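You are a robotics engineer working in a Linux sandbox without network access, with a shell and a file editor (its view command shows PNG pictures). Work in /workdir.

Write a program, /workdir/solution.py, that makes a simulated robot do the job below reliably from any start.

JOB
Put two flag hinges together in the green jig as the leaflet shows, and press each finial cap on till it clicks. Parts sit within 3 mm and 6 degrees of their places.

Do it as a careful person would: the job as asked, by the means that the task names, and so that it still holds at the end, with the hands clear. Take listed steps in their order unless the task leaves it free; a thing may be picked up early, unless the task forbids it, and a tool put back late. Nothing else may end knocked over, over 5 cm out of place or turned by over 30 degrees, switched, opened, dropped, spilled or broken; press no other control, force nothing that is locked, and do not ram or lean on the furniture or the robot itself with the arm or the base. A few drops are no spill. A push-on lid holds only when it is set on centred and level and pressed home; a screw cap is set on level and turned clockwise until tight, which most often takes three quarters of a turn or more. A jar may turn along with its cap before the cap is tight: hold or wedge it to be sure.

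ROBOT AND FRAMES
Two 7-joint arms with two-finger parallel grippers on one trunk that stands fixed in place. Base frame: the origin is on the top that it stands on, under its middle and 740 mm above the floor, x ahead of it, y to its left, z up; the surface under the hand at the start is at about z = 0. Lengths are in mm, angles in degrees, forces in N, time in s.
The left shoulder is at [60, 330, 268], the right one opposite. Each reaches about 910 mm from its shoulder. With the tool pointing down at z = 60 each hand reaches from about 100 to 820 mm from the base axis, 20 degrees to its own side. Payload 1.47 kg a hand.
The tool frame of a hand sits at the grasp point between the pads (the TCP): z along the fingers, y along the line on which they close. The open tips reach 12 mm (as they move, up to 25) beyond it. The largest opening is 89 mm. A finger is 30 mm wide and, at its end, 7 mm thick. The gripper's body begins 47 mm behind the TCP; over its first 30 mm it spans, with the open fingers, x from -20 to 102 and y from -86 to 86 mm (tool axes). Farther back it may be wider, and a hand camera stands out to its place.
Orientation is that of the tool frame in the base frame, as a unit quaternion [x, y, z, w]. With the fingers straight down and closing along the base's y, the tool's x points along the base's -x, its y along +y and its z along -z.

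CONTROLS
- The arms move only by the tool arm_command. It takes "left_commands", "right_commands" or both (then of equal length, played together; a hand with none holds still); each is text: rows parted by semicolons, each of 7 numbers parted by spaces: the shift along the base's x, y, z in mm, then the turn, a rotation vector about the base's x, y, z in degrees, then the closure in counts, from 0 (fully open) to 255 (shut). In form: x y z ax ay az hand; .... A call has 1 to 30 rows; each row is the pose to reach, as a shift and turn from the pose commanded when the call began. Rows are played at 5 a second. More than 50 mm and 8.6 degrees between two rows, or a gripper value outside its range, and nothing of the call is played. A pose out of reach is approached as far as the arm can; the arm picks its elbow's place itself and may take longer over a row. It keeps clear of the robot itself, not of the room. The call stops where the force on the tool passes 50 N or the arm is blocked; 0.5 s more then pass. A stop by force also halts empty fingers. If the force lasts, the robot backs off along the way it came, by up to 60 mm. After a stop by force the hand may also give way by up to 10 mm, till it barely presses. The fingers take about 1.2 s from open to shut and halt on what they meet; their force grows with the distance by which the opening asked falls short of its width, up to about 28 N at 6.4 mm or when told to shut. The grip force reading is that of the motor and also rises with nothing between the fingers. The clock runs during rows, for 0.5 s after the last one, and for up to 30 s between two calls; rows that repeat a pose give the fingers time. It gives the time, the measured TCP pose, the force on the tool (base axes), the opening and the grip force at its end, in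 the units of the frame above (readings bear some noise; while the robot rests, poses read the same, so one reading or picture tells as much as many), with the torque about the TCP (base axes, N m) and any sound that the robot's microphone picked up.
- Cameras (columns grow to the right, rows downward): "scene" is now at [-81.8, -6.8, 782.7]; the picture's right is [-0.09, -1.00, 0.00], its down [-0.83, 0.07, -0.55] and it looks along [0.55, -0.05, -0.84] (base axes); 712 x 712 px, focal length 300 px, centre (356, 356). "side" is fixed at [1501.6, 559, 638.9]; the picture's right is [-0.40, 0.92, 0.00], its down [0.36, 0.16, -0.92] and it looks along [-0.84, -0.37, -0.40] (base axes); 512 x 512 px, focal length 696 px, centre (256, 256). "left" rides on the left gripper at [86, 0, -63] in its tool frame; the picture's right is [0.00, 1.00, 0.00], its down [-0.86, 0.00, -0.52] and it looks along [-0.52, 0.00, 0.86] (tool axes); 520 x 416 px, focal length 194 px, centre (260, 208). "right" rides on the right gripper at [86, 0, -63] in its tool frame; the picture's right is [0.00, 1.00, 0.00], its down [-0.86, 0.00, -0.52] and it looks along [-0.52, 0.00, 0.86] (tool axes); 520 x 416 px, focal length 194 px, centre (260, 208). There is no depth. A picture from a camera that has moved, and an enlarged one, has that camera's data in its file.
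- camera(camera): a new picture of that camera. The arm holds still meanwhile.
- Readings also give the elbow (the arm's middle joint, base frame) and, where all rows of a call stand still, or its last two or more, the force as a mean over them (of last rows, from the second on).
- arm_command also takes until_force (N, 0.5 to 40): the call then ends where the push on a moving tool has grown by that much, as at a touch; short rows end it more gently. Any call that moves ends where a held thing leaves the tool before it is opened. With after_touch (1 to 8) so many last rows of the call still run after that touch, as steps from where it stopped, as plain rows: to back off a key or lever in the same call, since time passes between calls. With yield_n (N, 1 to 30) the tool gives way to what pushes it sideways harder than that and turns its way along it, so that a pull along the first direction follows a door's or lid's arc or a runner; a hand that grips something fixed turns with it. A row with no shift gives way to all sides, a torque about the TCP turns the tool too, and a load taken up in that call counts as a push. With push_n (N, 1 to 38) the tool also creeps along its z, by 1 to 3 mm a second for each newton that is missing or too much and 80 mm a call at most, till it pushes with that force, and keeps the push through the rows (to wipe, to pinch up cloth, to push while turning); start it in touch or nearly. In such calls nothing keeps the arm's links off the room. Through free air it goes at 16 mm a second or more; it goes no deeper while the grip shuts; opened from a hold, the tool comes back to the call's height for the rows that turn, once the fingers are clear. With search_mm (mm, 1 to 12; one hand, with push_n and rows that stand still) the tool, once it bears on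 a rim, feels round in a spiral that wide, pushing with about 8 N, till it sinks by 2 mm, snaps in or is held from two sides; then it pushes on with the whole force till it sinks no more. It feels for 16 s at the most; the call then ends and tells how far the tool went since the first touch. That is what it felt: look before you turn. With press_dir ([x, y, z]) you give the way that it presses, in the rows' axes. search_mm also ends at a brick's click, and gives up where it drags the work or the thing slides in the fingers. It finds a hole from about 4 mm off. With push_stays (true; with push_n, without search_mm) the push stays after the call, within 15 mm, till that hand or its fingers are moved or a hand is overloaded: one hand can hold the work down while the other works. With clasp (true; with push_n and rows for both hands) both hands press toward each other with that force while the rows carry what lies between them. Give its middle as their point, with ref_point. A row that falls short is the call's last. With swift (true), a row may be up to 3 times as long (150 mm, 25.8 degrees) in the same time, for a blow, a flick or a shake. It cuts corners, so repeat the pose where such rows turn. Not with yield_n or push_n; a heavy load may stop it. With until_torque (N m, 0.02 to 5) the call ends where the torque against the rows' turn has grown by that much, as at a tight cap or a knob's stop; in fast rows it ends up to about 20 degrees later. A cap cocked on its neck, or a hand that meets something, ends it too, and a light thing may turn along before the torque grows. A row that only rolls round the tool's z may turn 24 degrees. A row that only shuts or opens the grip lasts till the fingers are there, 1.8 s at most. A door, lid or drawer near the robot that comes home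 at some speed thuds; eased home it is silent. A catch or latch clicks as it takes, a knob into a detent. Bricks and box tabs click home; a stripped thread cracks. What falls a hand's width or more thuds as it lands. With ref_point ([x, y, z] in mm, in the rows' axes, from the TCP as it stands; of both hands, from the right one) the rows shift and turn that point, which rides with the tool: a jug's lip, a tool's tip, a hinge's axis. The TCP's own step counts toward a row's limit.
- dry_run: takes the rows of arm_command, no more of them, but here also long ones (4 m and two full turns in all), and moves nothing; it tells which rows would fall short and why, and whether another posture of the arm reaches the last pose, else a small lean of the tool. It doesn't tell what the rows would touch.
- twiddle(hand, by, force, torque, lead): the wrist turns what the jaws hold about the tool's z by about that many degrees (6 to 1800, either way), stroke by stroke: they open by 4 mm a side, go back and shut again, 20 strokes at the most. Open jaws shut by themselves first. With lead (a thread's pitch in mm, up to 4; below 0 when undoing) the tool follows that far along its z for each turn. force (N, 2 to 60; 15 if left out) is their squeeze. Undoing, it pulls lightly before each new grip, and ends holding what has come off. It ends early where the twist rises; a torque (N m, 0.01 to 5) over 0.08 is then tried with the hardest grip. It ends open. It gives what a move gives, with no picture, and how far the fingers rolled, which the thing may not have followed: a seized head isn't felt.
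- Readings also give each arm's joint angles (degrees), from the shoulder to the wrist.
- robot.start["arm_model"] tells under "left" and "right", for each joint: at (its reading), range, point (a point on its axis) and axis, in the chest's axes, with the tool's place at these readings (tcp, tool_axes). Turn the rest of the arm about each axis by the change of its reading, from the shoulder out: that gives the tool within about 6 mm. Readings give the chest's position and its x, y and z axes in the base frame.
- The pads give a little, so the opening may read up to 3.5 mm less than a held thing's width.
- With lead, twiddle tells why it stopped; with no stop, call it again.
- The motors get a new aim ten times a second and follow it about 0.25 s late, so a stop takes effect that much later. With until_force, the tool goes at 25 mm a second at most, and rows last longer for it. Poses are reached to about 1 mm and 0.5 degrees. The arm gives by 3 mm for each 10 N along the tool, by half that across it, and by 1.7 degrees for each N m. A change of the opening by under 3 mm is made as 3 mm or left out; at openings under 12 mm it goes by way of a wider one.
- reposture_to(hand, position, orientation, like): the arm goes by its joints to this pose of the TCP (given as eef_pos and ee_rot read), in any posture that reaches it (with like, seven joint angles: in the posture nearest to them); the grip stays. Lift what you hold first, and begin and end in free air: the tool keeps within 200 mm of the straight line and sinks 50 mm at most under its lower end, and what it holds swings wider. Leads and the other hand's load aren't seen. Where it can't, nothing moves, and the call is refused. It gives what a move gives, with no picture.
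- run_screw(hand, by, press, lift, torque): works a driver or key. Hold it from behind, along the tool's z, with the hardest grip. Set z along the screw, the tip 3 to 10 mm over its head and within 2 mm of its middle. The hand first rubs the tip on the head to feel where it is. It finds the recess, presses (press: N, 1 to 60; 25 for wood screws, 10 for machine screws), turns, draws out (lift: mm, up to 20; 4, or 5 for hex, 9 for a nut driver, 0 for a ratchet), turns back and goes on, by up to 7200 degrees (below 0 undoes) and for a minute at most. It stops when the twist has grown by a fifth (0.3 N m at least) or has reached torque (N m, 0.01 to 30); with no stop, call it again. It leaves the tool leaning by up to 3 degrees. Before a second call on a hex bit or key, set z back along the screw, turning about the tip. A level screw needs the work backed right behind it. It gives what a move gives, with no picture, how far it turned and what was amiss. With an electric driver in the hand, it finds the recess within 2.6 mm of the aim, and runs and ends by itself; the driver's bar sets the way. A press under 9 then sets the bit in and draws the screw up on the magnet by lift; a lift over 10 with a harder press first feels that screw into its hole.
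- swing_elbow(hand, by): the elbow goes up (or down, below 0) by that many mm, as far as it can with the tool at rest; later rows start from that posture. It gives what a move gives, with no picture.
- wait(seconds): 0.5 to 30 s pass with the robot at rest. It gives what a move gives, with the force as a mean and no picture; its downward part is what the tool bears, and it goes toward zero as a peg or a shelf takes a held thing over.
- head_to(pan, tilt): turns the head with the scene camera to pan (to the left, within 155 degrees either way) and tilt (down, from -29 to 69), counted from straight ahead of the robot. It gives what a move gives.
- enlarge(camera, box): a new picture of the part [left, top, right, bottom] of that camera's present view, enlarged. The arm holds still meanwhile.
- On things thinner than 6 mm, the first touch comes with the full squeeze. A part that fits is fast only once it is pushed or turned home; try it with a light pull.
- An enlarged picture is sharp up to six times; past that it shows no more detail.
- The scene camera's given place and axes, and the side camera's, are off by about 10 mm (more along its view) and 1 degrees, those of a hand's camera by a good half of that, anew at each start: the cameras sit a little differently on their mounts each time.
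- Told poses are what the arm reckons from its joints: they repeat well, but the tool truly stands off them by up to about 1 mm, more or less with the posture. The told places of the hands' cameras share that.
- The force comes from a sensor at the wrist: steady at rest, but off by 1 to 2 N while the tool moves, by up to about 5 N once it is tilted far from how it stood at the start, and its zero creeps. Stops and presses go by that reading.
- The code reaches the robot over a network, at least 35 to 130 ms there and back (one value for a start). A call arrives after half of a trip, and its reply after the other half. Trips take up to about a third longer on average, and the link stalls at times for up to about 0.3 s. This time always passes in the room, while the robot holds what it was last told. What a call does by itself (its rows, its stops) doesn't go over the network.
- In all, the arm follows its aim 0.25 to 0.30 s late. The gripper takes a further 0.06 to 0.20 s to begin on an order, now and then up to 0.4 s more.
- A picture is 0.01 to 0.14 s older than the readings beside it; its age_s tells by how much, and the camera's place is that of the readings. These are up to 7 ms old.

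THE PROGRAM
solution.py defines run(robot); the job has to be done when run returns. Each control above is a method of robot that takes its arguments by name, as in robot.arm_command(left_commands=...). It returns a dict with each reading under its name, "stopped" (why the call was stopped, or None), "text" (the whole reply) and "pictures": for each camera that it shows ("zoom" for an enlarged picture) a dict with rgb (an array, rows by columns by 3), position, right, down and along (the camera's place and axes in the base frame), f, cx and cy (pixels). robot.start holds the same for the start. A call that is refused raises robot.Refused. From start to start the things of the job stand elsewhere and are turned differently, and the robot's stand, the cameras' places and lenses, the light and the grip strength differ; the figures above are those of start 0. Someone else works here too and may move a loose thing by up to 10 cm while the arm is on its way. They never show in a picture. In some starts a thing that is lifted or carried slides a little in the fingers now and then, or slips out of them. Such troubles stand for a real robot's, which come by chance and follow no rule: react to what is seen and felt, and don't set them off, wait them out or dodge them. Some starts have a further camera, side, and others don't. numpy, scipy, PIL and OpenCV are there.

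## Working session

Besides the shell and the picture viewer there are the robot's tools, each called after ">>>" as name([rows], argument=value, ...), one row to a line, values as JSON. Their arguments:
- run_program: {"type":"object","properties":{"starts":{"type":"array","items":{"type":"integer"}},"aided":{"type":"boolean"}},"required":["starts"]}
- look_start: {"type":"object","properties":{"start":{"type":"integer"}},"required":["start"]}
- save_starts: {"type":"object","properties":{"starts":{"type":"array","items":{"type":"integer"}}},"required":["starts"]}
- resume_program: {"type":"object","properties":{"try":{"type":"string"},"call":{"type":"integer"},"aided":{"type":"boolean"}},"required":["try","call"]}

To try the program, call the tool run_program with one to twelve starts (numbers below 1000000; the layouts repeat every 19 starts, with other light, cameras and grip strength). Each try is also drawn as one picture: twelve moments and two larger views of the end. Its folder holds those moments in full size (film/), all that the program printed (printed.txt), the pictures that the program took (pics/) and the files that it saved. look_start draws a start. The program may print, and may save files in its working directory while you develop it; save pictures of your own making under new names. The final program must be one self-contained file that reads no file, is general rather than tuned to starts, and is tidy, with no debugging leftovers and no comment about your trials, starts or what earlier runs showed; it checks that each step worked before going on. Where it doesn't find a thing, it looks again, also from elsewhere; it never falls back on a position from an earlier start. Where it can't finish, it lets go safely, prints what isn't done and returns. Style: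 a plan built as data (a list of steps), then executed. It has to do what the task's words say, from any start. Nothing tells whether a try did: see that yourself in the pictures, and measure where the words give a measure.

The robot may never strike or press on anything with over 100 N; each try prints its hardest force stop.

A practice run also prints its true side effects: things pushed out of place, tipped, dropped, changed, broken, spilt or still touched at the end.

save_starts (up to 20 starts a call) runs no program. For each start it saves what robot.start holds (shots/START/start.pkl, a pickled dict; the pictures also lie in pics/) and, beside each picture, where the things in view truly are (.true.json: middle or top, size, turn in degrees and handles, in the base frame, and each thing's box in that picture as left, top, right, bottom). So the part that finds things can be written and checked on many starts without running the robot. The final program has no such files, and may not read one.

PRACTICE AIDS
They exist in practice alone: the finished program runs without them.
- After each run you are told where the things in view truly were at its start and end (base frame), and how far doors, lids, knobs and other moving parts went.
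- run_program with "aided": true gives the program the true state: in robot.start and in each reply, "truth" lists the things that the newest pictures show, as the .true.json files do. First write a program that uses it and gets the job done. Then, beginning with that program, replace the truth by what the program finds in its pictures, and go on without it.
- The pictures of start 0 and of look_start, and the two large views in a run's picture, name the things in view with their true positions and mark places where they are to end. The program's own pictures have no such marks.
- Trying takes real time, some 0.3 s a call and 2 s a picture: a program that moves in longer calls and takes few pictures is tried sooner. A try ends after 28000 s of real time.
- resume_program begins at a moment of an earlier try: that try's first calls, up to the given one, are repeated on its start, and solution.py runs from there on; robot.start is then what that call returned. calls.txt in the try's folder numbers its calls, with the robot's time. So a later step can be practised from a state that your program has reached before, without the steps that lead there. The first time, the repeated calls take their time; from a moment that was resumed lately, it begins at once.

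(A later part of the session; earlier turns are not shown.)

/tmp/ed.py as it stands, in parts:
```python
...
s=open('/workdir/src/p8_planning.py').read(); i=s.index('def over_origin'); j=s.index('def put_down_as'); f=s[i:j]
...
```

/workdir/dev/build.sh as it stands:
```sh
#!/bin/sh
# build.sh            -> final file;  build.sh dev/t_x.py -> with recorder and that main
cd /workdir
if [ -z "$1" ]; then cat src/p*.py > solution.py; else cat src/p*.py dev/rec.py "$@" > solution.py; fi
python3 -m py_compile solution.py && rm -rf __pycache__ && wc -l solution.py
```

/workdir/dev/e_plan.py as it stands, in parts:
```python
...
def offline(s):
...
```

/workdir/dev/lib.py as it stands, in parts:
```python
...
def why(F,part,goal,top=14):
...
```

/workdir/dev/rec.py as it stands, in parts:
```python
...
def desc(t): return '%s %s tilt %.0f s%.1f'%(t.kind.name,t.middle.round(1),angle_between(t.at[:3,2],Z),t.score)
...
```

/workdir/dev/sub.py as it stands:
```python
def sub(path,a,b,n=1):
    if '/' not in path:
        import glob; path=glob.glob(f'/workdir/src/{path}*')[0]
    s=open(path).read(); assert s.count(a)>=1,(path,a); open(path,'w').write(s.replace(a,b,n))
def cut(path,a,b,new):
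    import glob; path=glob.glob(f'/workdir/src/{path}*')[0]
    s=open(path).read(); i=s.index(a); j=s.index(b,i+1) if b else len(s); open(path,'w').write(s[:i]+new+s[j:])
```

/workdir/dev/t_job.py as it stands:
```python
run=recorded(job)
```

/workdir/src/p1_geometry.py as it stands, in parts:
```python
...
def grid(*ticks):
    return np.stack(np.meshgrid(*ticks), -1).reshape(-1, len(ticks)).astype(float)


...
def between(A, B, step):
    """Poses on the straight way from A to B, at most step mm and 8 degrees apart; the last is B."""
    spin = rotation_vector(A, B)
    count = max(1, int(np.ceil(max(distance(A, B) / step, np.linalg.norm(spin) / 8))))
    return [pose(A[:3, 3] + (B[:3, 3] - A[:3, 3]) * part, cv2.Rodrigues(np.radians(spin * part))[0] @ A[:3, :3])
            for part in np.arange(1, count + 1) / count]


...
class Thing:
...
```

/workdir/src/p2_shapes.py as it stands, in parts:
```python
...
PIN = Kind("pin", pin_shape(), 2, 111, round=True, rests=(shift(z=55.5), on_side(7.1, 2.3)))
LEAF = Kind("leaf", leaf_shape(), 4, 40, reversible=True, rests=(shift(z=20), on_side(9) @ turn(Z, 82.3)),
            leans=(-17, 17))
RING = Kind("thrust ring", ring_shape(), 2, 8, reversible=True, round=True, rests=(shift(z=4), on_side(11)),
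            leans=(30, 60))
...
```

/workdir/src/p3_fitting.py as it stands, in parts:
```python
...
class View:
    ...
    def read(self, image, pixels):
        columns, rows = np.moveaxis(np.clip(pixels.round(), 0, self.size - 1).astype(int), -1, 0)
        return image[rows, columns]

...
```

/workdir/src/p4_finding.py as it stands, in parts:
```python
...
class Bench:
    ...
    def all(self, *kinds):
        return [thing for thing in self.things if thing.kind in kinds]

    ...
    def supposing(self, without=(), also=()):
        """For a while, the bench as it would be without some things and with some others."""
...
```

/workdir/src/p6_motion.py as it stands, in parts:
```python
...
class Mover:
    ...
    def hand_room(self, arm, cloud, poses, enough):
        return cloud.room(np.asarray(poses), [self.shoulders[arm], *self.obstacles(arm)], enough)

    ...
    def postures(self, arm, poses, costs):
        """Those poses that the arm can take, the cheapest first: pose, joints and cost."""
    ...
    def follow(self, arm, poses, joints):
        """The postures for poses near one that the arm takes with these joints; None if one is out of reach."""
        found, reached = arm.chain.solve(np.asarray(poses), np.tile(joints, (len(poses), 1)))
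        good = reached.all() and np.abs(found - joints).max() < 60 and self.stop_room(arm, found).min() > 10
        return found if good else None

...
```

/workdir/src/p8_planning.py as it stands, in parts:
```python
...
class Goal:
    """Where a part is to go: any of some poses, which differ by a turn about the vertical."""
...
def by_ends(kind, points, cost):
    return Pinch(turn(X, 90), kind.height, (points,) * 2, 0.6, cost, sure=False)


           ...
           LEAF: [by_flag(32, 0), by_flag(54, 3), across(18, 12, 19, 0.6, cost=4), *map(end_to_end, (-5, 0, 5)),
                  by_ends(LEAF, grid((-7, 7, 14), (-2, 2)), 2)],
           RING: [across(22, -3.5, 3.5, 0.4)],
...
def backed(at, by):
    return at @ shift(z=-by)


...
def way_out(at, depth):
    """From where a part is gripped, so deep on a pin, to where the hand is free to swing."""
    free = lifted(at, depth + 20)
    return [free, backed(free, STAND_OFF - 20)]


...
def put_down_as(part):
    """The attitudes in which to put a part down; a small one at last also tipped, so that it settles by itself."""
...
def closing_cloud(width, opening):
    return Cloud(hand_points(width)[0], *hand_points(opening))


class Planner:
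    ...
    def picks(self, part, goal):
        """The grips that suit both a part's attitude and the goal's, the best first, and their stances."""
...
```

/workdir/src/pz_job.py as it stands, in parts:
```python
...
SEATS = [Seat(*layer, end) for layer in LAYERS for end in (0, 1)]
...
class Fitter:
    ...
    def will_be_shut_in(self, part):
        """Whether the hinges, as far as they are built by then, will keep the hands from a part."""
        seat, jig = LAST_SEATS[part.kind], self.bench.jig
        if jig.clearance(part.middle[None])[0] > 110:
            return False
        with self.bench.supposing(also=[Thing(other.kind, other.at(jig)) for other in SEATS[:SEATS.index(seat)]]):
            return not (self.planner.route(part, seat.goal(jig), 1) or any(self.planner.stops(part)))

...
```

View /workdir/dev/v.png

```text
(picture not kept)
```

```bash
cd /workdir; cat /tmp/o1; grep -h "transfer.*leaf" runs/027_start11/out.txt | cut -c1-160; export OMP_NUM_THREADS=1 OPENBLAS_NUM_THREADS=1; cat > /tmp/a.py <<'E'
import sys; sys.path.insert(0,'/workdir/dev')
from e_plan import *
F=offline(11); p=[t for t in F.bench.all(LEAF) if t.at[2,2]<.5][0]; M=F.mover; print(desc(p),F.will_be_shut_in(p))
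rest=put_down_as(p)[3]; G=Goal(rest[None],.2); why(F,p,G)
F.bench.things=[t for t in F.bench.things if t is p or t.kind not in(PIN,LEAF,RING)]+[Thing(s.kind,s.at(F.bench.jig)) for s in SEATS[:7]]
grips,pick=F.planner.picks(p,G)
for g in grips:
  at=p.at@g.at; cl=closing_cloud(g.pinch.width,g.opening)
  for arm in F.rig.arms:
    with F.bench.supposing(without=[p]):
        r=M.hand_room(arm,cl,at[None],5)[0]
        if g.pinch.width==40 and r>-4:
            P=list(M.postures(arm,at[None],np.zeros(1))); st=[at,*way_out(at,0)]; sw=[*between(st[0],st[1],12),*between(st[1],st[2],12),*between(at,backed(at,100),12)]
            print(arm.side,g.opening,at[:3,2],at[:3,0],'r%.1f'%r,'sweep %.1f'%M.hand_room(arm,cl,sw,1).min(),[(q.round(),M.follow(arm,sw,q) is not None) for _,q,c in P[:1]])
E
python3 /tmp/a.py
```

```text
14: r:cap*28/25 l:pin/8 r:pin/6 l:leaf/11 l:leaf/12 l:ring/11 r:ring/7 l:leaf/13 l:leaf*64.8/31 l:leaf/8 l:sher/9 l:sher/8 l:cap/17 r:cap*28/29 l:cap/17 93s
16: r:pin/8 r:pin/8 l:leaf/8 l:leaf/17 l:ring/6 r:ring/32 l:leaf/5 l:leaf*64.8/30 l:leaf/8 r:sher/9 r:sher/9 l:cap/17 l:cap/17 97s
   321 transfer left leaf [ 166.3 -195.9   30.7] tilt 22 s7.4 w 3 14 hold [21.2  0.  41.9] tilts 8 30 cost 9.0 to [ 288. -252.   38.] cpu 459
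   344 transfer right leaf [140.4  38.1  20. ] tilt 0 s6.7 w 3 14 hold [27.1  0.  33.2] tilts 15 15 cost 9.9 to [ 385. -348.   38.] cpu 468
   403 transfer left leaf [  60.9 -167.1   20. ] tilt 0 s7.2 w 3 14 hold [36.8  0.  16.2] tilts -15 -15 cost 11.1 to [ 288. -252.   86.] cpu 481
   426 transfer left leaf [ 300.9 -165.8    5.8] tilt 90 s14.5 w 40 45 hold [-4.5  0.  19.5] tilts 7 7 cost 44.2 to [315.  84.   9.] cpu 488
   443 transfer right leaf [315.1  60.7   5.9] tilt 90 s0.0 w 64.8 75.8 hold [ -4.5 -23.4  17.7] tilts 52 -38 cost 29.8 to [292.  61.  20.] cpu 490
   470 transfer right leaf [315.1  60.7  20. ] tilt 0 s0.0 w 3 14 hold [32.   0.  26.6] tilts 0 0 cost 4.0 to [ 385. -348.   86.] cpu 491
leaf [ 302.  -165.3    5.8] tilt 90 s12.5 True
[((40, 'jig10'), 16), ((40, 'leaf board13'), 248), ((40, 'leaflet11'), 54), ((40, 'no posture'), 1), ((40, 'sweep'), 1), ((40, 'table'), 24), ((64.8, 'jig10'), 176), ((64.8, 'table'), 88)]
left 51 [ 0.  0. -1.] [-0.76 -0.65 -0.  ] r-3.3 sweep 1.0 [(array([ 62.,  31.,   0., 110.,  -0.,  39., -77.]), True)]
right 51 [ 0.  0. -1.] [-0.76 -0.65 -0.  ] r-3.3 sweep 1.0 [(array([-46., -30.,  91., 157.,  57.,  37., 133.]), True)]
left 51 [ 0.  0. -1.] [0.76 0.65 0.  ] r-3.3 sweep 1.0 [(array([ 62.,  31.,  -0., 110.,  -0.,  39., 103.]), True)]
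right 51 [ 0.  0. -1.] [0.76 0.65 0.  ] r-3.3 sweep 1.0 [(array([ 35.,  -3.,  -0., 162.,   0.,  21.,  -6.]), True)]
left 51 [ 0.  0. -1.] [-0.76 -0.65 -0.  ] r-1.9 sweep 1.0 [(array([ 62.,  31.,   0., 110.,  -0.,  39., -77.]), True)]
right 51 [ 0.  0. -1.] [-0.76 -0.65 -0.  ] r-1.9 sweep 1.0 [(array([-45., -30.,  90., 157.,  57.,  37., 134.]), True)]
left 51 [ 0.  0. -1.] [0.76 0.65 0.  ] r-1.9 sweep 1.0 [(array([ 62.,  31.,  -0., 110.,  -0.,  39., 103.]), True)]
right 51 [ 0.  0. -1.] [0.76 0.65 0.  ] r-1.9 sweep 1.0 [(array([ 35.,  -3.,  -0., 162.,   0.,  22.,  -6.]), True)]
left 51 [ 0.1   0.09 -0.99] [0.75 0.65 0.13] r-3.1 sweep 0.2 [(array([ 65.,  32.,  -0., 108., -11.,  43., 114.]), True)]
right 51 [ 0.1   0.09 -0.99] [0.75 0.65 0.13] r-3.1 sweep 0.2 [(array([-32., -14.,  78., 164.,  51.,  17., -43.]), False)]
left 51 [ 0.1   0.09 -0.99] [-0.75 -0.65 -0.13] r-3.1 sweep 0.2 [(array([ 64.,  32.,   0., 108., -11.,  43., -66.]), True)]
right 51 [ 0.1   0.09 -0.99] [-0.75 -0.65 -0.13] r-3.1 sweep 0.2 [(array([-35., -17.,  82., 164.,  57.,  19., 133.]), False)]
left 51 [ 0.1   0.09 -0.99] [0.75 0.65 0.13] r-3.0 sweep 0.6 [(array([ 65.,  32.,  -0., 108., -11.,  43., 114.]), True)]
right 51 [ 0.1   0.09 -0.99] [0.75 0.65 0.13] r-3.0 sweep 0.6 [(array([-32., -14.,  78., 164.,  51.,  17., -43.]), False)]
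left 51 [ 0.1   0.09 -0.99] [-0.75 -0.65 -0.13] r-3.0 sweep 0.6 [(array([ 64.,  32.,   0., 108., -11.,  43., -66.]), True)]
right 51 [ 0.1   0.09 -0.99] [-0.75 -0.65 -0.13] r-3.0 sweep 0.6 [(array([-35., -18.,  82., 164.,  58.,  20., 132.]), False)]
left 51 [-0.1  -0.08 -0.99] [-0.75 -0.65  0.13] r-3.4 sweep 0.9 [(array([ 60.,  31.,   0., 112.,  12.,  37., -89.]), True)]
right 51 [-0.1  -0.08 -0.99] [-0.75 -0.65  0.13] r-3.4 sweep 0.9 []
left 51 [ 0.  0. -1.] [-0.76 -0.65 -0.  ] r-3.1 sweep 1.0 [(array([ 61.,  31.,   0., 111.,  -0.,  39., -78.]), True)]
right 51 [ 0.  0. -1.] [-0.76 -0.65 -0.  ] r-3.1 sweep 1.0 [(array([-48., -59.,  92., 153.,  76.,  62., 122.]), True)]
left 51 [ 0.  0. -1.] [0.76 0.65 0.  ] r-3.1 sweep 1.0 [(array([ 61.,  31.,  -0., 111.,  -0.,  39., 102.]), True)]
right 51 [ 0.  0. -1.] [0.76 0.65 0.  ] r-3.1 sweep 1.0 [(array([ 35.,  -2.,  -0., 160.,   0.,  22.,  -6.]), True)]
left 51 [ 0.  0. -1.] [-0.76 -0.65 -0.  ] r-3.3 sweep 1.0 [(array([ 63.,  31.,   0., 110.,  -0.,  39., -76.]), True)]
right 51 [ 0.  0. -1.] [-0.76 -0.65 -0.  ] r-3.3 sweep 1.0 [(array([-42., -24.,  87., 160.,  50.,  32., 138.]), True)]
left 51 [ 0.  0. -1.] [0.76 0.65 0.  ] r-3.3 sweep 1.0 [(array([ 63.,  31.,  -0., 110.,  -0.,  39., 104.]), True)]
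right 51 [ 0.  0. -1.] [0.76 0.65 0.  ] r-3.3 sweep 1.0 [(array([ 35.,  -4.,  -0., 163.,   0.,  21.,  -6.]), True)]
left 51 [-0.1  -0.08 -0.99] [-0.75 -0.65  0.13] r-2.9 sweep 1.0 [(array([ 60.,  30.,   0., 112.,  12.,  37., -89.]), True)]
right 51 [-0.1  -0.08 -0.99] [-0.75 -0.65  0.13] r-2.9 sweep 1.0 []
left 51 [ 0.  0. -1.] [-0.76 -0.65 -0.  ] r-2.2 sweep 1.0 [(array([ 61.,  31.,   0., 111.,  -0.,  39., -78.]), True)]
right 51 [ 0.  0. -1.] [-0.76 -0.65 -0.  ] r-2.2 sweep 1.0 [(array([-48., -58.,  91., 153.,  75.,  61., 123.]), True)]
left 51 [ 0.  0. -1.] [0.76 0.65 0.  ] r-2.2 sweep 1.0 [(array([ 61.,  31.,  -0., 111.,  -0.,  39., 102.]), True)]
right 51 [ 0.  0. -1.] [0.76 0.65 0.  ] r-2.2 sweep 1.0 [(array([ 35.,  -2.,  -0., 160.,   0.,  22.,  -6.]), True)]
left 51 [ 0.  0. -1.] [-0.76 -0.65 -0.  ] r-3.0 sweep 1.0 [(array([ 63.,  32.,   0., 110.,  -0.,  39., -75.]), True)]
right 51 [ 0.  0. -1.] [-0.76 -0.65 -0.  ] r-3.0 sweep 1.0 [(array([-41., -24.,  86., 160.,  51.,  32., 138.]), True)]
left 51 [ 0.  0. -1.] [0.76 0.65 0.  ] r-3.0 sweep 1.0 [(array([ 64.,  32.,  -0., 109.,  -0.,  39., 104.]), True)]
right 51 [ 0.  0. -1.] [0.76 0.65 0.  ] r-3.0 sweep 1.0 [(array([ 34.,  -5.,  -0., 164.,   0.,  21.,  -7.]), True)]
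left 51 [-0.1  -0.08 -0.99] [-0.75 -0.65  0.13] r-1.8 sweep 1.0 [(array([ 60.,  30.,   0., 112.,  12.,  37., -89.]), True)]
right 51 [-0.1  -0.08 -0.99] [-0.75 -0.65  0.13] r-1.8 sweep 1.0 []
left 51 [-0.1  -0.08 -0.99] [-0.75 -0.65  0.13] r-2.6 sweep 1.0 [(array([ 59.,  30.,   0., 112.,  12.,  37., -90.]), True)]
right 51 [-0.1  -0.08 -0.99] [-0.75 -0.65  0.13] r-2.6 sweep 1.0 [(array([119.,  16., -79., 152.,  28.,  36., 154.]), False)]
left 51 [-0.1  -0.08 -0.99] [-0.75 -0.65  0.13] r-3.4 sweep 0.4 [(array([ 61.,  31.,   0., 111.,  12.,  37., -88.]), True)]
right 51 [-0.1  -0.08 -0.99] [-0.75 -0.65  0.13] r-3.4 sweep 0.4 []
left 51 [-0.1  -0.08 -0.99] [ 0.75  0.65 -0.13] r-3.4 sweep 0.4 [(array([ 61.,  31.,  -0., 111.,  12.,  37.,  92.]), True)]
right 51 [-0.1  -0.08 -0.99] [ 0.75  0.65 -0.13] r-3.4 sweep 0.4 [(array([ 35.,  -0.,   0., 156.,  -1.,  31.,  -5.]), True)]
left 51 [ 0.1   0.09 -0.99] [0.75 0.65 0.13] r-3.1 sweep 1.0 [(array([ 64.,  32.,  -0., 108., -11.,  42., 113.]), True)]
right 51 [ 0.1   0.09 -0.99] [0.75 0.65 0.13] r-3.1 sweep 1.0 [(array([ 35.,  -4.,  -0., 167.,   4.,  10., -10.]), False)]
left 51 [ 0.1   0.09 -0.99] [-0.75 -0.65 -0.13] r-3.1 sweep 1.0 [(array([ 64.,  32.,   0., 108., -11.,  42., -67.]), True)]
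right 51 [ 0.1   0.09 -0.99] [-0.75 -0.65 -0.13] r-3.1 sweep 1.0 [(array([ -6.,  -6.,  46., 166.,  22.,  11., 158.]), True)]
left 51 [ 0.1   0.09 -0.99] [0.75 0.65 0.13] r-3.1 sweep 0.5 [(array([ 66.,  33.,  -0., 107., -11.,  43., 114.]), True)]
right 51 [ 0.1   0.09 -0.99] [0.75 0.65 0.13] r-3.1 sweep 0.5 [(array([-30., -17.,  78., 165.,  57.,  19., -47.]), False)]
left 51 [ 0.1   0.09 -0.99] [-0.75 -0.65 -0.13] r-3.1 sweep 0.5 [(array([ 65.,  33.,   0., 107., -11.,  43., -66.]), True)]
right 51 [ 0.1   0.09 -0.99] [-0.75 -0.65 -0.13] r-3.1 sweep 0.5 [(array([-33., -20.,  81., 165.,  61.,  21., 130.]), False)]
left 51 [ 0.1   0.09 -0.99] [0.75 0.65 0.13] r-1.8 sweep 1.0 [(array([ 64.,  32.,  -0., 108., -11.,  43., 113.]), True)]
right 51 [ 0.1   0.09 -0.99] [0.75 0.65 0.13] r-1.8 sweep 1.0 [(array([ -4.,  -7.,  45., 166.,  25.,  12., -24.]), True)]
left 51 [ 0.1   0.09 -0.99] [-0.75 -0.65 -0.13] r-1.8 sweep 1.0 [(array([ 64.,  32.,   0., 108., -11.,  43., -67.]), True)]
right 51 [ 0.1   0.09 -0.99] [-0.75 -0.65 -0.13] r-1.8 sweep 1.0 [(array([ -5.,  -7.,  46., 166.,  25.,  12., 155.]), True)]
left 51 [-0.1  -0.08 -0.99] [-0.75 -0.65  0.13] r-3.3 sweep 0.8 [(array([ 61.,  31.,   0., 111.,  12.,  37., -88.]), True)]
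right 51 [-0.1  -0.08 -0.99] [-0.75 -0.65  0.13] r-3.3 sweep 0.8 []
left 51 [-0.1  -0.08 -0.99] [ 0.75  0.65 -0.13] r-3.3 sweep 0.8 [(array([ 61.,  31.,  -0., 111.,  12.,  37.,  92.]), True)]
right 51 [-0.1  -0.08 -0.99] [ 0.75  0.65 -0.13] r-3.3 sweep 0.8 [(array([ 35.,  -0.,   0., 156.,  -1.,  31.,  -5.]), True)]
left 51 [ 0.2   0.17 -0.97] [0.73 0.63 0.26] r-3.2 sweep -0.3 [(array([ 67.,  34.,  -0., 105., -20.,  48., 122.]), True)]
right 51 [ 0.2   0.17 -0.97] [0.73 0.63 0.26] r-3.2 sweep -0.3 [(array([-27.,  -9.,  78., 165.,  76.,   6., -64.]), False)]
left 51 [ 0.2   0.17 -0.97] [-0.73 -0.63 -0.26] r-3.2 sweep -0.3 [(array([ 67.,  34.,   0., 105., -20.,  48., -58.]), True)]
right 51 [ 0.2   0.17 -0.97] [-0.73 -0.63 -0.26] r-3.2 sweep -0.3 [(array([-28.,  -9.,  79., 165.,  77.,   6., 115.]), False)]
left 51 [-0.1  -0.08 -0.99] [-0.75 -0.65  0.13] r-3.0 sweep 0.3 [(array([ 61.,  31.,   0., 111.,  12.,  37., -87.]), True)]
right 51 [-0.1  -0.08 -0.99] [-0.75 -0.65  0.13] r-3.0 sweep 0.3 []
left 51 [-0.1  -0.08 -0.99] [ 0.75  0.65 -0.13] r-3.0 sweep 0.3 [(array([ 61.,  31.,  -0., 111.,  12.,  37.,  93.]), True)]
right 51 [-0.1  -0.08 -0.99] [ 0.75  0.65 -0.13] r-3.0 sweep 0.3 [(array([ 35.,  -1.,   0., 157.,  -1.,  31.,  -5.]), True)]
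left 51 [-0.1  -0.08 -0.99] [-0.75 -0.65  0.13] r-3.0 sweep 0.5 [(array([ 61.,  31.,   0., 111.,  12.,  37., -87.]), True)]
right 51 [-0.1  -0.08 -0.99] [-0.75 -0.65  0.13] r-3.0 sweep 0.5 []
left 51 [-0.1  -0.08 -0.99] [ 0.75  0.65 -0.13] r-3.0 sweep 0.5 [(array([ 61.,  31.,  -0., 111.,  12.,  37.,  93.]), True)]
right 51 [-0.1  -0.08 -0.99] [ 0.75  0.65 -0.13] r-3.0 sweep 0.5 [(array([ 35.,  -1.,   0., 157.,  -1.,  31.,  -5.]), True)]
left 51 [ 0.2   0.17 -0.97] [0.73 0.63 0.26] r-2.9 sweep 0.4 [(array([ 67.,  34.,  -0., 105., -20.,  48., 122.]), True)]
right 51 [ 0.2   0.17 -0.97] [0.73 0.63 0.26] r-2.9 sweep 0.4 [(array([-27., -10.,  78., 165.,  76.,   7., -64.]), False)]
left 51 [ 0.2   0.17 -0.97] [-0.73 -0.63 -0.26] r-2.9 sweep 0.4 [(array([ 67.,  34.,   0., 105., -20.,  48., -58.]), True)]
right 51 [ 0.2   0.17 -0.97] [-0.73 -0.63 -0.26] r-2.9 sweep 0.4 [(array([-28., -10.,  79., 165.,  77.,   7., 115.]), False)]
left 51 [-0.19 -0.17 -0.97] [-0.73 -0.63  0.26] r-2.2 sweep 1.0 [(array([  58.,   30.,    0.,  112.,   24.,   38., -101.]), True)]
right 51 [-0.19 -0.17 -0.97] [-0.73 -0.63  0.26] r-2.2 sweep 1.0 [(array([119.,  36., -79., 145.,  44.,  55., 141.]), False)]
left 51 [ 0.1   0.09 -0.99] [-0.75 -0.65 -0.13] r-3.2 sweep 0.6 [(array([ 66.,  33.,   0., 107., -11.,  43., -65.]), True)]
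right 51 [ 0.1   0.09 -0.99] [-0.75 -0.65 -0.13] r-3.2 sweep 0.6 [(array([-32., -21.,  81., 165.,  63.,  22., 129.]), False)]
left 51 [ 0.1   0.09 -0.99] [0.75 0.65 0.13] r-3.2 sweep 0.6 [(array([ 66.,  33.,  -0., 107., -11.,  43., 115.]), True)]
right 51 [ 0.1   0.09 -0.99] [0.75 0.65 0.13] r-3.2 sweep 0.6 [(array([-30., -19.,  78., 166.,  60.,  20., -49.]), False)]
left 45 [ 0.  0. -1.] [-0.76 -0.65 -0.  ] r-3.3 sweep 0.9 [(array([ 62.,  31.,   0., 110.,  -0.,  39., -77.]), True)]
right 45 [ 0.  0. -1.] [-0.76 -0.65 -0.  ] r-3.3 sweep 0.9 [(array([-46., -30.,  91., 157.,  57.,  37., 133.]), True)]
left 45 [ 0.  0. -1.] [0.76 0.65 0.  ] r-3.3 sweep 0.9 [(array([ 62.,  31.,  -0., 110.,  -0.,  39., 103.]), True)]
right 45 [ 0.  0. -1.] [0.76 0.65 0.  ] r-3.3 sweep 0.9 [(array([ 35.,  -3.,  -0., 162.,   0.,  21.,  -6.]), True)]
left 51 [-0.19 -0.17 -0.97] [-0.73 -0.63  0.26] r-2.1 sweep 1.0 [(array([  58.,   30.,    0.,  112.,   24.,   38., -101.]), True)]
right 51 [-0.19 -0.17 -0.97] [-0.73 -0.63  0.26] r-2.1 sweep 1.0 [(array([119.,  36., -79., 145.,  43.,  54., 142.]), False)]
left 45 [ 0.  0. -1.] [-0.76 -0.65 -0.  ] r-1.9 sweep 1.0 [(array([ 62.,  31.,   0., 110.,  -0.,  39., -77.]), True)]
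right 45 [ 0.  0. -1.] [-0.76 -0.65 -0.  ] r-1.9 sweep 1.0 [(array([-45., -30.,  90., 157.,  57.,  37., 134.]), True)]
left 45 [ 0.  0. -1.] [0.76 0.65 0.  ] r-1.9 sweep 1.0 [(array([ 62.,  31.,  -0., 110.,  -0.,  39., 103.]), True)]
right 45 [ 0.  0. -1.] [0.76 0.65 0.  ] r-1.9 sweep 1.0 [(array([ 35.,  -3.,  -0., 162.,   0.,  22.,  -6.]), True)]
left 51 [ 0.2   0.17 -0.97] [0.73 0.63 0.26] r-3.3 sweep 0.3 [(array([ 67.,  34.,  -0., 105., -20.,  48., 121.]), True)]
right 51 [ 0.2   0.17 -0.97] [0.73 0.63 0.26] r-3.3 sweep 0.3 [(array([-28.,  -8.,  78., 165.,  73.,   5., -62.]), False)]
left 51 [ 0.2   0.17 -0.97] [-0.73 -0.63 -0.26] r-3.3 sweep 0.3 [(array([ 66.,  34.,   0., 105., -20.,  48., -58.]), True)]
right 51 [ 0.2   0.17 -0.97] [-0.73 -0.63 -0.26] r-3.3 sweep 0.3 [(array([-29.,  -8.,  80., 165.,  74.,   6., 117.]), False)]
left 51 [ 0.2   0.17 -0.97] [0.73 0.63 0.26] r-3.3 sweep 0.5 [(array([ 67.,  34.,  -0., 105., -20.,  48., 121.]), True)]
right 51 [ 0.2   0.17 -0.97] [0.73 0.63 0.26] r-3.3 sweep 0.5 [(array([-28.,  -8.,  78., 165.,  73.,   5., -62.]), False)]
left 51 [ 0.2   0.17 -0.97] [-0.73 -0.63 -0.26] r-3.3 sweep 0.5 [(array([ 66.,  34.,   0., 105., -20.,  48., -58.]), True)]
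right 51 [ 0.2   0.17 -0.97] [-0.73 -0.63 -0.26] r-3.3 sweep 0.5 [(array([-29.,  -9.,  80., 165.,  74.,   6., 117.]), False)]
left 51 [-0.19 -0.17 -0.97] [-0.73 -0.63  0.26] r-2.9 sweep -0.4 [(array([  59.,   31.,    0.,  112.,   24.,   37., -100.]), True)]
right 51 [-0.19 -0.17 -0.97] [-0.73 -0.63  0.26] r-2.9 sweep -0.4 [(array([119.,  27., -79., 148.,  35.,  49., 148.]), False)]
left 45 [ 0.1   0.09 -0.99] [0.75 0.65 0.13] r-3.6 sweep 1.0 [(array([ 65.,  32.,  -0., 108., -11.,  43., 114.]), True)]
right 45 [ 0.1   0.09 -0.99] [0.75 0.65 0.13] r-3.6 sweep 1.0 [(array([-32., -14.,  78., 164.,  51.,  17., -43.]), False)]
left 45 [ 0.1   0.09 -0.99] [-0.75 -0.65 -0.13] r-3.6 sweep 1.0 [(array([ 64.,  32.,   0., 108., -11.,  43., -66.]), True)]
right 45 [ 0.1   0.09 -0.99] [-0.75 -0.65 -0.13] r-3.6 sweep 1.0 [(array([-35., -17.,  82., 164.,  57.,  19., 133.]), False)]
left 45 [ 0.1   0.09 -0.99] [0.75 0.65 0.13] r-3.2 sweep 1.0 [(array([ 65.,  32.,  -0., 108., -11.,  43., 114.]), True)]
right 45 [ 0.1   0.09 -0.99] [0.75 0.65 0.13] r-3.2 sweep 1.0 [(array([-32., -14.,  78., 164.,  51.,  17., -43.]), False)]
left 45 [ 0.1   0.09 -0.99] [-0.75 -0.65 -0.13] r-3.2 sweep 1.0 [(array([ 64.,  32.,   0., 108., -11.,  43., -66.]), True)]
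right 45 [ 0.1   0.09 -0.99] [-0.75 -0.65 -0.13] r-3.2 sweep 1.0 [(array([-35., -18.,  82., 164.,  58.,  20., 132.]), False)]
left 45 [-0.1  -0.08 -0.99] [-0.75 -0.65  0.13] r-3.4 sweep 0.8 [(array([ 60.,  31.,   0., 112.,  12.,  37., -89.]), True)]
right 45 [-0.1  -0.08 -0.99] [-0.75 -0.65  0.13] r-3.4 sweep 0.8 []
left 45 [ 0.  0. -1.] [-0.76 -0.65 -0.  ] r-3.1 sweep 1.0 [(array([ 61.,  31.,   0., 111.,  -0.,  39., -78.]), True)]
right 45 [ 0.  0. -1.] [-0.76 -0.65 -0.  ] r-3.1 sweep 1.0 [(array([-48., -59.,  92., 153.,  76.,  62., 122.]), True)]
left 45 [ 0.  0. -1.] [0.76 0.65 0.  ] r-3.1 sweep 1.0 [(array([ 61.,  31.,  -0., 111.,  -0.,  39., 102.]), True)]
right 45 [ 0.  0. -1.] [0.76 0.65 0.  ] r-3.1 sweep 1.0 [(array([ 35.,  -2.,  -0., 160.,   0.,  22.,  -6.]), True)]
left 45 [ 0.  0. -1.] [-0.76 -0.65 -0.  ] r-3.3 sweep 1.0 [(array([ 63.,  31.,   0., 110.,  -0.,  39., -76.]), True)]
right 45 [ 0.  0. -1.] [-0.76 -0.65 -0.  ] r-3.3 sweep 1.0 [(array([-42., -24.,  87., 160.,  50.,  32., 138.]), True)]
left 45 [ 0.  0. -1.] [0.76 0.65 0.  ] r-3.3 sweep 1.0 [(array([ 63.,  31.,  -0., 110.,  -0.,  39., 104.]), True)]
right 45 [ 0.  0. -1.] [0.76 0.65 0.  ] r-3.3 sweep 1.0 [(array([ 35.,  -4.,  -0., 163.,   0.,  21.,  -6.]), True)]
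left 45 [-0.1  -0.08 -0.99] [-0.75 -0.65  0.13] r-2.9 sweep 1.0 [(array([ 60.,  30.,   0., 112.,  12.,  37., -89.]), True)]
right 45 [-0.1  -0.08 -0.99] [-0.75 -0.65  0.13] r-2.9 sweep 1.0 []
left 45 [ 0.  0. -1.] [-0.76 -0.65 -0.  ] r-1.9 sweep 1.0 [(array([ 61.,  31.,   0., 111.,  -0.,  39., -78.]), True)]
right 45 [ 0.  0. -1.] [-0.76 -0.65 -0.  ] r-1.9 sweep 1.0 [(array([-48., -58.,  91., 153.,  75.,  61., 123.]), True)]
left 45 [ 0.  0. -1.] [0.76 0.65 0.  ] r-1.9 sweep 1.0 [(array([ 61.,  31.,  -0., 111.,  -0.,  39., 102.]), True)]
right 45 [ 0.  0. -1.] [0.76 0.65 0.  ] r-1.9 sweep 1.0 [(array([ 35.,  -2.,  -0., 160.,   0.,  22.,  -6.]), True)]
left 51 [-0.19 -0.17 -0.97] [-0.73 -0.63  0.26] r-2.7 sweep 0.4 [(array([ 59.,  31.,   0., 112.,  24.,  37., -99.]), True)]
right 51 [-0.19 -0.17 -0.97] [-0.73 -0.63  0.26] r-2.7 sweep 0.4 [(array([119.,  24., -79., 149.,  31.,  47., 151.]), False)]
left 51 [ 0.29  0.25 -0.92] [0.7  0.6  0.39] r-3.4 sweep 0.5 [(array([ 70.,  36.,  -0., 101., -26.,  54., 128.]), False)]
right 51 [ 0.29  0.25 -0.92] [0.7  0.6  0.39] r-3.4 sweep 0.5 [(array([  -3.,    1.,   44.,  154.,  151.,   -2., -151.]), False)]
left 51 [ 0.29  0.25 -0.92] [-0.7  -0.6  -0.39] r-3.4 sweep -3.3 [(array([ 70.,  36.,   0., 101., -26.,  54., -52.]), False)]
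right 51 [ 0.29  0.25 -0.92] [-0.7  -0.6  -0.39] r-3.4 sweep -3.3 [(array([ 44.,   1.,  -1., 155., 145.,  -2.,  37.]), False)]
left 45 [ 0.  0. -1.] [-0.76 -0.65 -0.  ] r-3.0 sweep 1.0 [(array([ 63.,  32.,   0., 110.,  -0.,  39., -75.]), True)]
right 45 [ 0.  0. -1.] [-0.76 -0.65 -0.  ] r-3.0 sweep 1.0 [(array([-41., -24.,  86., 160.,  51.,  32., 138.]), True)]
left 45 [ 0.  0. -1.] [0.76 0.65 0.  ] r-3.0 sweep 1.0 [(array([ 64.,  32.,  -0., 109.,  -0.,  39., 104.]), True)]
right 45 [ 0.  0. -1.] [0.76 0.65 0.  ] r-3.0 sweep 1.0 [(array([ 34.,  -5.,  -0., 164.,   0.,  21.,  -7.]), True)]
left 45 [-0.1  -0.08 -0.99] [-0.75 -0.65  0.13] r-0.4 sweep 1.0 [(array([ 60.,  30.,   0., 112.,  12.,  37., -89.]), True)]
right 45 [-0.1  -0.08 -0.99] [-0.75 -0.65  0.13] r-0.4 sweep 1.0 []
left 45 [-0.1  -0.08 -0.99] [-0.75 -0.65  0.13] r-2.6 sweep 1.0 [(array([ 59.,  30.,   0., 112.,  12.,  37., -90.]), True)]
right 45 [-0.1  -0.08 -0.99] [-0.75 -0.65  0.13] r-2.6 sweep 1.0 [(array([119.,  16., -79., 152.,  28.,  36., 154.]), False)]
left 45 [-0.1  -0.08 -0.99] [-0.75 -0.65  0.13] r-3.6 sweep 1.0 [(array([ 61.,  31.,   0., 111.,  12.,  37., -88.]), True)]
right 45 [-0.1  -0.08 -0.99] [-0.75 -0.65  0.13] r-3.6 sweep 1.0 []
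left 45 [-0.1  -0.08 -0.99] [ 0.75  0.65 -0.13] r-3.6 sweep 1.0 [(array([ 61.,  31.,  -0., 111.,  12.,  37.,  92.]), True)]
right 45 [-0.1  -0.08 -0.99] [ 0.75  0.65 -0.13] r-3.6 sweep 1.0 [(array([ 35.,  -0.,   0., 156.,  -1.,  31.,  -5.]), True)]
left 45 [ 0.1   0.09 -0.99] [0.75 0.65 0.13] r-3.1 sweep 1.0 [(array([ 64.,  32.,  -0., 108., -11.,  42., 113.]), True)]
right 45 [ 0.1   0.09 -0.99] [0.75 0.65 0.13] r-3.1 sweep 1.0 [(array([ 35.,  -4.,  -0., 167.,   4.,  10., -10.]), False)]
left 45 [ 0.1   0.09 -0.99] [-0.75 -0.65 -0.13] r-3.1 sweep 1.0 [(array([ 64.,  32.,   0., 108., -11.,  42., -67.]), True)]
right 45 [ 0.1   0.09 -0.99] [-0.75 -0.65 -0.13] r-3.1 sweep 1.0 [(array([ -6.,  -6.,  46., 166.,  22.,  11., 158.]), True)]
left 45 [ 0.1   0.09 -0.99] [0.75 0.65 0.13] r-3.9 sweep 1.0 [(array([ 66.,  33.,  -0., 107., -11.,  43., 114.]), True)]
right 45 [ 0.1   0.09 -0.99] [0.75 0.65 0.13] r-3.9 sweep 1.0 [(array([-30., -17.,  78., 165.,  57.,  19., -47.]), False)]
left 45 [ 0.1   0.09 -0.99] [-0.75 -0.65 -0.13] r-3.9 sweep 1.0 [(array([ 65.,  33.,   0., 107., -11.,  43., -66.]), True)]
right 45 [ 0.1   0.09 -0.99] [-0.75 -0.65 -0.13] r-3.9 sweep 1.0 [(array([-33., -20.,  81., 165.,  61.,  21., 130.]), False)]
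left 45 [ 0.1   0.09 -0.99] [0.75 0.65 0.13] r-1.4 sweep 1.0 [(array([ 64.,  32.,  -0., 108., -11.,  43., 113.]), True)]
right 45 [ 0.1   0.09 -0.99] [0.75 0.65 0.13] r-1.4 sweep 1.0 [(array([ -4.,  -7.,  45., 166.,  25.,  12., -24.]), True)]
left 45 [ 0.1   0.09 -0.99] [-0.75 -0.65 -0.13] r-1.4 sweep 1.0 [(array([ 64.,  32.,   0., 108., -11.,  43., -67.]), True)]
right 45 [ 0.1   0.09 -0.99] [-0.75 -0.65 -0.13] r-1.4 sweep 1.0 [(array([ -5.,  -7.,  46., 166.,  25.,  12., 155.]), True)]
left 45 [-0.1  -0.08 -0.99] [-0.75 -0.65  0.13] r-3.3 sweep 1.0 [(array([ 61.,  31.,   0., 111.,  12.,  37., -88.]), True)]
right 45 [-0.1  -0.08 -0.99] [-0.75 -0.65  0.13] r-3.3 sweep 1.0 []
left 45 [-0.1  -0.08 -0.99] [ 0.75  0.65 -0.13] r-3.3 sweep 1.0 [(array([ 61.,  31.,  -0., 111.,  12.,  37.,  92.]), True)]
right 45 [-0.1  -0.08 -0.99] [ 0.75  0.65 -0.13] r-3.3 sweep 1.0 [(array([ 35.,  -0.,   0., 156.,  -1.,  31.,  -5.]), True)]
left 51 [ 0.29  0.25 -0.92] [0.7  0.6  0.39] r-2.2 sweep -0.4 [(array([ 69.,  36.,  -0., 102., -27.,  54., 128.]), False)]
right 51 [ 0.29  0.25 -0.92] [0.7  0.6  0.39] r-2.2 sweep -0.4 [(array([-38., -17.,  90., 162., 114.,  12., -97.]), False)]
left 51 [ 0.29  0.25 -0.92] [-0.7  -0.6  -0.39] r-2.6 sweep -3.2 [(array([ 69.,  36.,   0., 102., -27.,  54., -52.]), False)]
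right 51 [ 0.29  0.25 -0.92] [-0.7  -0.6  -0.39] r-2.6 sweep -3.2 [(array([ 44.,   2.,  -0., 154., 145.,  -2.,  38.]), False)]
left 45 [ 0.2   0.17 -0.97] [0.73 0.63 0.26] r-3.7 sweep 1.0 [(array([ 67.,  34.,  -0., 105., -20.,  48., 122.]), True)]
right 45 [ 0.2   0.17 -0.97] [0.73 0.63 0.26] r-3.7 sweep 1.0 [(array([-27.,  -9.,  78., 165.,  76.,   6., -64.]), False)]
left 45 [ 0.2   0.17 -0.97] [-0.73 -0.63 -0.26] r-3.7 sweep 1.0 [(array([ 67.,  34.,   0., 105., -20.,  48., -58.]), True)]
right 45 [ 0.2   0.17 -0.97] [-0.73 -0.63 -0.26] r-3.7 sweep 1.0 [(array([-28.,  -9.,  79., 165.,  77.,   6., 115.]), False)]
left 45 [-0.1  -0.08 -0.99] [-0.75 -0.65  0.13] r-3.6 sweep 0.9 [(array([ 61.,  31.,   0., 111.,  12.,  37., -87.]), True)]
right 45 [-0.1  -0.08 -0.99] [-0.75 -0.65  0.13] r-3.6 sweep 0.9 []
left 45 [-0.1  -0.08 -0.99] [ 0.75  0.65 -0.13] r-3.6 sweep 0.9 [(array([ 61.,  31.,  -0., 111.,  12.,  37.,  93.]), True)]
right 45 [-0.1  -0.08 -0.99] [ 0.75  0.65 -0.13] r-3.6 sweep 0.9 [(array([ 35.,  -1.,   0., 157.,  -1.,  31.,  -5.]), True)]
left 45 [-0.1  -0.08 -0.99] [-0.75 -0.65  0.13] r-3.3 sweep 0.9 [(array([ 61.,  31.,   0., 111.,  12.,  37., -87.]), True)]
right 45 [-0.1  -0.08 -0.99] [-0.75 -0.65  0.13] r-3.3 sweep 0.9 []
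left 45 [-0.1  -0.08 -0.99] [ 0.75  0.65 -0.13] r-3.3 sweep 0.9 [(array([ 61.,  31.,  -0., 111.,  12.,  37.,  93.]), True)]
right 45 [-0.1  -0.08 -0.99] [ 0.75  0.65 -0.13] r-3.3 sweep 0.9 [(array([ 35.,  -1.,   0., 157.,  -1.,  31.,  -5.]), True)]
left 45 [ 0.2   0.17 -0.97] [0.73 0.63 0.26] r-2.9 sweep 1.0 [(array([ 67.,  34.,  -0., 105., -20.,  48., 122.]), True)]
right 45 [ 0.2   0.17 -0.97] [0.73 0.63 0.26] r-2.9 sweep 1.0 [(array([-27., -10.,  78., 165.,  76.,   7., -64.]), False)]
left 45 [ 0.2   0.17 -0.97] [-0.73 -0.63 -0.26] r-2.9 sweep 1.0 [(array([ 67.,  34.,   0., 105., -20.,  48., -58.]), True)]
right 45 [ 0.2   0.17 -0.97] [-0.73 -0.63 -0.26] r-2.9 sweep 1.0 [(array([-28., -10.,  79., 165.,  77.,   7., 115.]), False)]
left 45 [-0.19 -0.17 -0.97] [-0.73 -0.63  0.26] r-2.2 sweep 1.0 [(array([  58.,   30.,    0.,  112.,   24.,   38., -101.]), True)]
right 45 [-0.19 -0.17 -0.97] [-0.73 -0.63  0.26] r-2.2 sweep 1.0 [(array([119.,  36., -79., 145.,  44.,  55., 141.]), False)]
left 45 [ 0.1   0.09 -0.99] [-0.75 -0.65 -0.13] r-3.5 sweep 1.0 [(array([ 66.,  33.,   0., 107., -11.,  43., -65.]), True)]
right 45 [ 0.1   0.09 -0.99] [-0.75 -0.65 -0.13] r-3.5 sweep 1.0 [(array([-32., -21.,  81., 165.,  63.,  22., 129.]), False)]
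left 45 [ 0.1   0.09 -0.99] [0.75 0.65 0.13] r-3.5 sweep 1.0 [(array([ 66.,  33.,  -0., 107., -11.,  43., 115.]), True)]
right 45 [ 0.1   0.09 -0.99] [0.75 0.65 0.13] r-3.5 sweep 1.0 [(array([-30., -19.,  78., 166.,  60.,  20., -49.]), False)]
left 51 [-0.29 -0.25 -0.93] [-0.7  -0.61  0.38] r-2.8 sweep -0.5 [(array([  56.,   31.,    0.,  112.,   36.,   40., -111.]), True)]
right 51 [-0.29 -0.25 -0.93] [-0.7  -0.61  0.38] r-2.8 sweep -0.5 [(array([117.,  52., -80., 139.,  50.,  71., 135.]), False)]
left 45 [-0.19 -0.17 -0.97] [-0.73 -0.63  0.26] r-1.4 sweep 1.0 [(array([  58.,   30.,    0.,  112.,   24.,   38., -101.]), True)]
right 45 [-0.19 -0.17 -0.97] [-0.73 -0.63  0.26] r-1.4 sweep 1.0 [(array([119.,  36., -79., 145.,  43.,  54., 142.]), False)]
left 45 [ 0.2   0.17 -0.97] [0.73 0.63 0.26] r-3.3 sweep 1.0 [(array([ 67.,  34.,  -0., 105., -20.,  48., 121.]), True)]
right 45 [ 0.2   0.17 -0.97] [0.73 0.63 0.26] r-3.3 sweep 1.0 [(array([-28.,  -8.,  78., 165.,  73.,   5., -62.]), False)]
left 45 [ 0.2   0.17 -0.97] [-0.73 -0.63 -0.26] r-3.3 sweep 1.0 [(array([ 66.,  34.,   0., 105., -20.,  48., -58.]), True)]
right 45 [ 0.2   0.17 -0.97] [-0.73 -0.63 -0.26] r-3.3 sweep 1.0 [(array([-29.,  -8.,  80., 165.,  74.,   6., 117.]), False)]
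left 45 [ 0.2   0.17 -0.97] [0.73 0.63 0.26] r-3.3 sweep 1.0 [(array([ 67.,  34.,  -0., 105., -20.,  48., 121.]), True)]
right 45 [ 0.2   0.17 -0.97] [0.73 0.63 0.26] r-3.3 sweep 1.0 [(array([-28.,  -8.,  78., 165.,  73.,   5., -62.]), False)]
left 45 [ 0.2   0.17 -0.97] [-0.73 -0.63 -0.26] r-3.3 sweep 1.0 [(array([ 66.,  34.,   0., 105., -20.,  48., -58.]), True)]
right 45 [ 0.2   0.17 -0.97] [-0.73 -0.63 -0.26] r-3.3 sweep 1.0 [(array([-29.,  -9.,  80., 165.,  74.,   6., 117.]), False)]
left 45 [-0.19 -0.17 -0.97] [-0.73 -0.63  0.26] r-3.8 sweep 0.7 [(array([  59.,   31.,    0.,  112.,   24.,   37., -100.]), True)]
right 45 [-0.19 -0.17 -0.97] [-0.73 -0.63  0.26] r-3.8 sweep 0.7 [(array([119.,  27., -79., 148.,  35.,  49., 148.]), False)]
left 45 [-0.19 -0.17 -0.97] [-0.73 -0.63  0.26] r-3.0 sweep 1.0 [(array([ 59.,  31.,   0., 112.,  24.,  37., -99.]), True)]
right 45 [-0.19 -0.17 -0.97] [-0.73 -0.63  0.26] r-3.0 sweep 1.0 [(array([119.,  24., -79., 149.,  31.,  47., 151.]), False)]
left 45 [ 0.29  0.25 -0.92] [0.7  0.6  0.39] r-3.4 sweep 1.0 [(array([ 70.,  36.,  -0., 101., -26.,  54., 128.]), False)]
right 45 [ 0.29  0.25 -0.92] [0.7  0.6  0.39] r-3.4 sweep 1.0 [(array([  -3.,    1.,   44.,  154.,  151.,   -2., -151.]), False)]
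left 45 [ 0.29  0.25 -0.92] [-0.7  -0.6  -0.39] r-3.4 sweep -3.3 [(array([ 70.,  36.,   0., 101., -26.,  54., -52.]), False)]
right 45 [ 0.29  0.25 -0.92] [-0.7  -0.6  -0.39] r-3.4 sweep -3.3 [(array([ 44.,   1.,  -1., 155., 145.,  -2.,  37.]), False)]
left 51 [-0.38 -0.33 -0.87] [-0.66 -0.57  0.5 ] r-2.7 sweep -0.9 [(array([  54.,   32.,    0.,  111.,   45.,   44., -121.]), True)]
right 51 [-0.38 -0.33 -0.87] [-0.66 -0.57  0.5 ] r-2.7 sweep -0.9 []
left 51 [-0.38 -0.33 -0.87] [ 0.66  0.57 -0.5 ] r-3.4 sweep -4.4 [(array([ 54.,  32.,  -0., 111.,  45.,  44.,  59.]), True)]
right 51 [-0.38 -0.33 -0.87] [ 0.66  0.57 -0.5 ] r-3.4 sweep -4.4 [(array([ 36.,  15.,   0., 136.,  -3.,  59.,  -3.]), True)]
left 45 [ 0.29  0.25 -0.92] [0.7  0.6  0.39] r-1.5 sweep 0.8 [(array([ 69.,  36.,  -0., 102., -27.,  54., 128.]), False)]
right 45 [ 0.29  0.25 -0.92] [0.7  0.6  0.39] r-1.5 sweep 0.8 [(array([-38., -17.,  90., 162., 114.,  12., -97.]), False)]
left 45 [ 0.29  0.25 -0.92] [-0.7  -0.6  -0.39] r-2.6 sweep -3.2 [(array([ 69.,  36.,   0., 102., -27.,  54., -52.]), False)]
right 45 [ 0.29  0.25 -0.92] [-0.7  -0.6  -0.39] r-2.6 sweep -3.2 [(array([ 44.,   2.,  -0., 154., 145.,  -2.,  38.]), False)]
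left 45 [-0.29 -0.25 -0.93] [-0.7  -0.61  0.38] r-3.5 sweep 0.8 [(array([  56.,   31.,    0.,  112.,   36.,   40., -111.]), True)]
right 45 [-0.29 -0.25 -0.93] [-0.7  -0.61  0.38] r-3.5 sweep 0.8 [(array([117.,  52., -80., 139.,  50.,  71., 135.]), False)]
left 51 [-0.46 -0.4  -0.8 ] [-0.6  -0.52  0.61] r-2.5 sweep -4.7 []
right 51 [-0.46 -0.4  -0.8 ] [-0.6  -0.52  0.61] r-2.5 sweep -4.7 []
left 45 [-0.38 -0.33 -0.87] [-0.66 -0.57  0.5 ] r-3.4 sweep 0.7 [(array([  54.,   32.,    0.,  111.,   45.,   44., -121.]), True)]
right 45 [-0.38 -0.33 -0.87] [-0.66 -0.57  0.5 ] r-3.4 sweep 0.7 []
left 45 [-0.38 -0.33 -0.87] [ 0.66  0.57 -0.5 ] r-3.4 sweep -4.4 [(array([ 54.,  32.,  -0., 111.,  45.,  44.,  59.]), True)]
right 45 [-0.38 -0.33 -0.87] [ 0.66  0.57 -0.5 ] r-3.4 sweep -4.4 [(array([ 36.,  15.,   0., 136.,  -3.,  59.,  -3.]), True)]
left 45 [-0.46 -0.4  -0.8 ] [-0.6  -0.52  0.61] r-2.9 sweep -4.7 []
right 45 [-0.46 -0.4  -0.8 ] [-0.6  -0.52  0.61] r-2.9 sweep -4.7 []
```

```bash
cd /workdir; python3 - <<'E'
exec(open('dev/sub.py').read())
sub('p8','''                  by_ends(LEAF, grid((-7, 7, 14), (-2, 2)), 2)],''','''                  by_ends(LEAF, grid((-7, 7, 14), (-2, 2)), 2),
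                  *(by_ends(LEAF, grid((-4, 4), (rim,)), 6) for rim in (-7.3, 7.3))],''')
E
export OMP_NUM_THREADS=1 OPENBLAS_NUM_THREADS=1; python3 dev/e_plan.py 11 2>&1 | tail -3 & python3 dev/e_plan.py 6 2>&1 | tail -3; wait; sh dev/build.sh dev/t_job.py
```

```text
11: r:pin/6 r:pin/3 l:leaf/11 r:leaf/8 r:ring/11 r:ring/5 l:leaf/11 r:leaf*40/42 l:leaf*64.8/30 r:leaf/4 r:sher/7 r:sher/5 r:cap*28/28 l:cap/19 r:cap*28/35 l:cap/19 104s
6: r:ring*22/12 r:pin/6 r:pin/4 l:leaf/8 r:leaf/9 r:ring/9 l:ring/6 r:leaf*64.8/17 l:leaf/6 l:leaf*64.8/77 l:leaf*64.8/29 l:leaf/4 r:sher/7 r:sher/6 l:cap/19 r:cap*28/28 r:cap/18 122s
2727 solution.py
```

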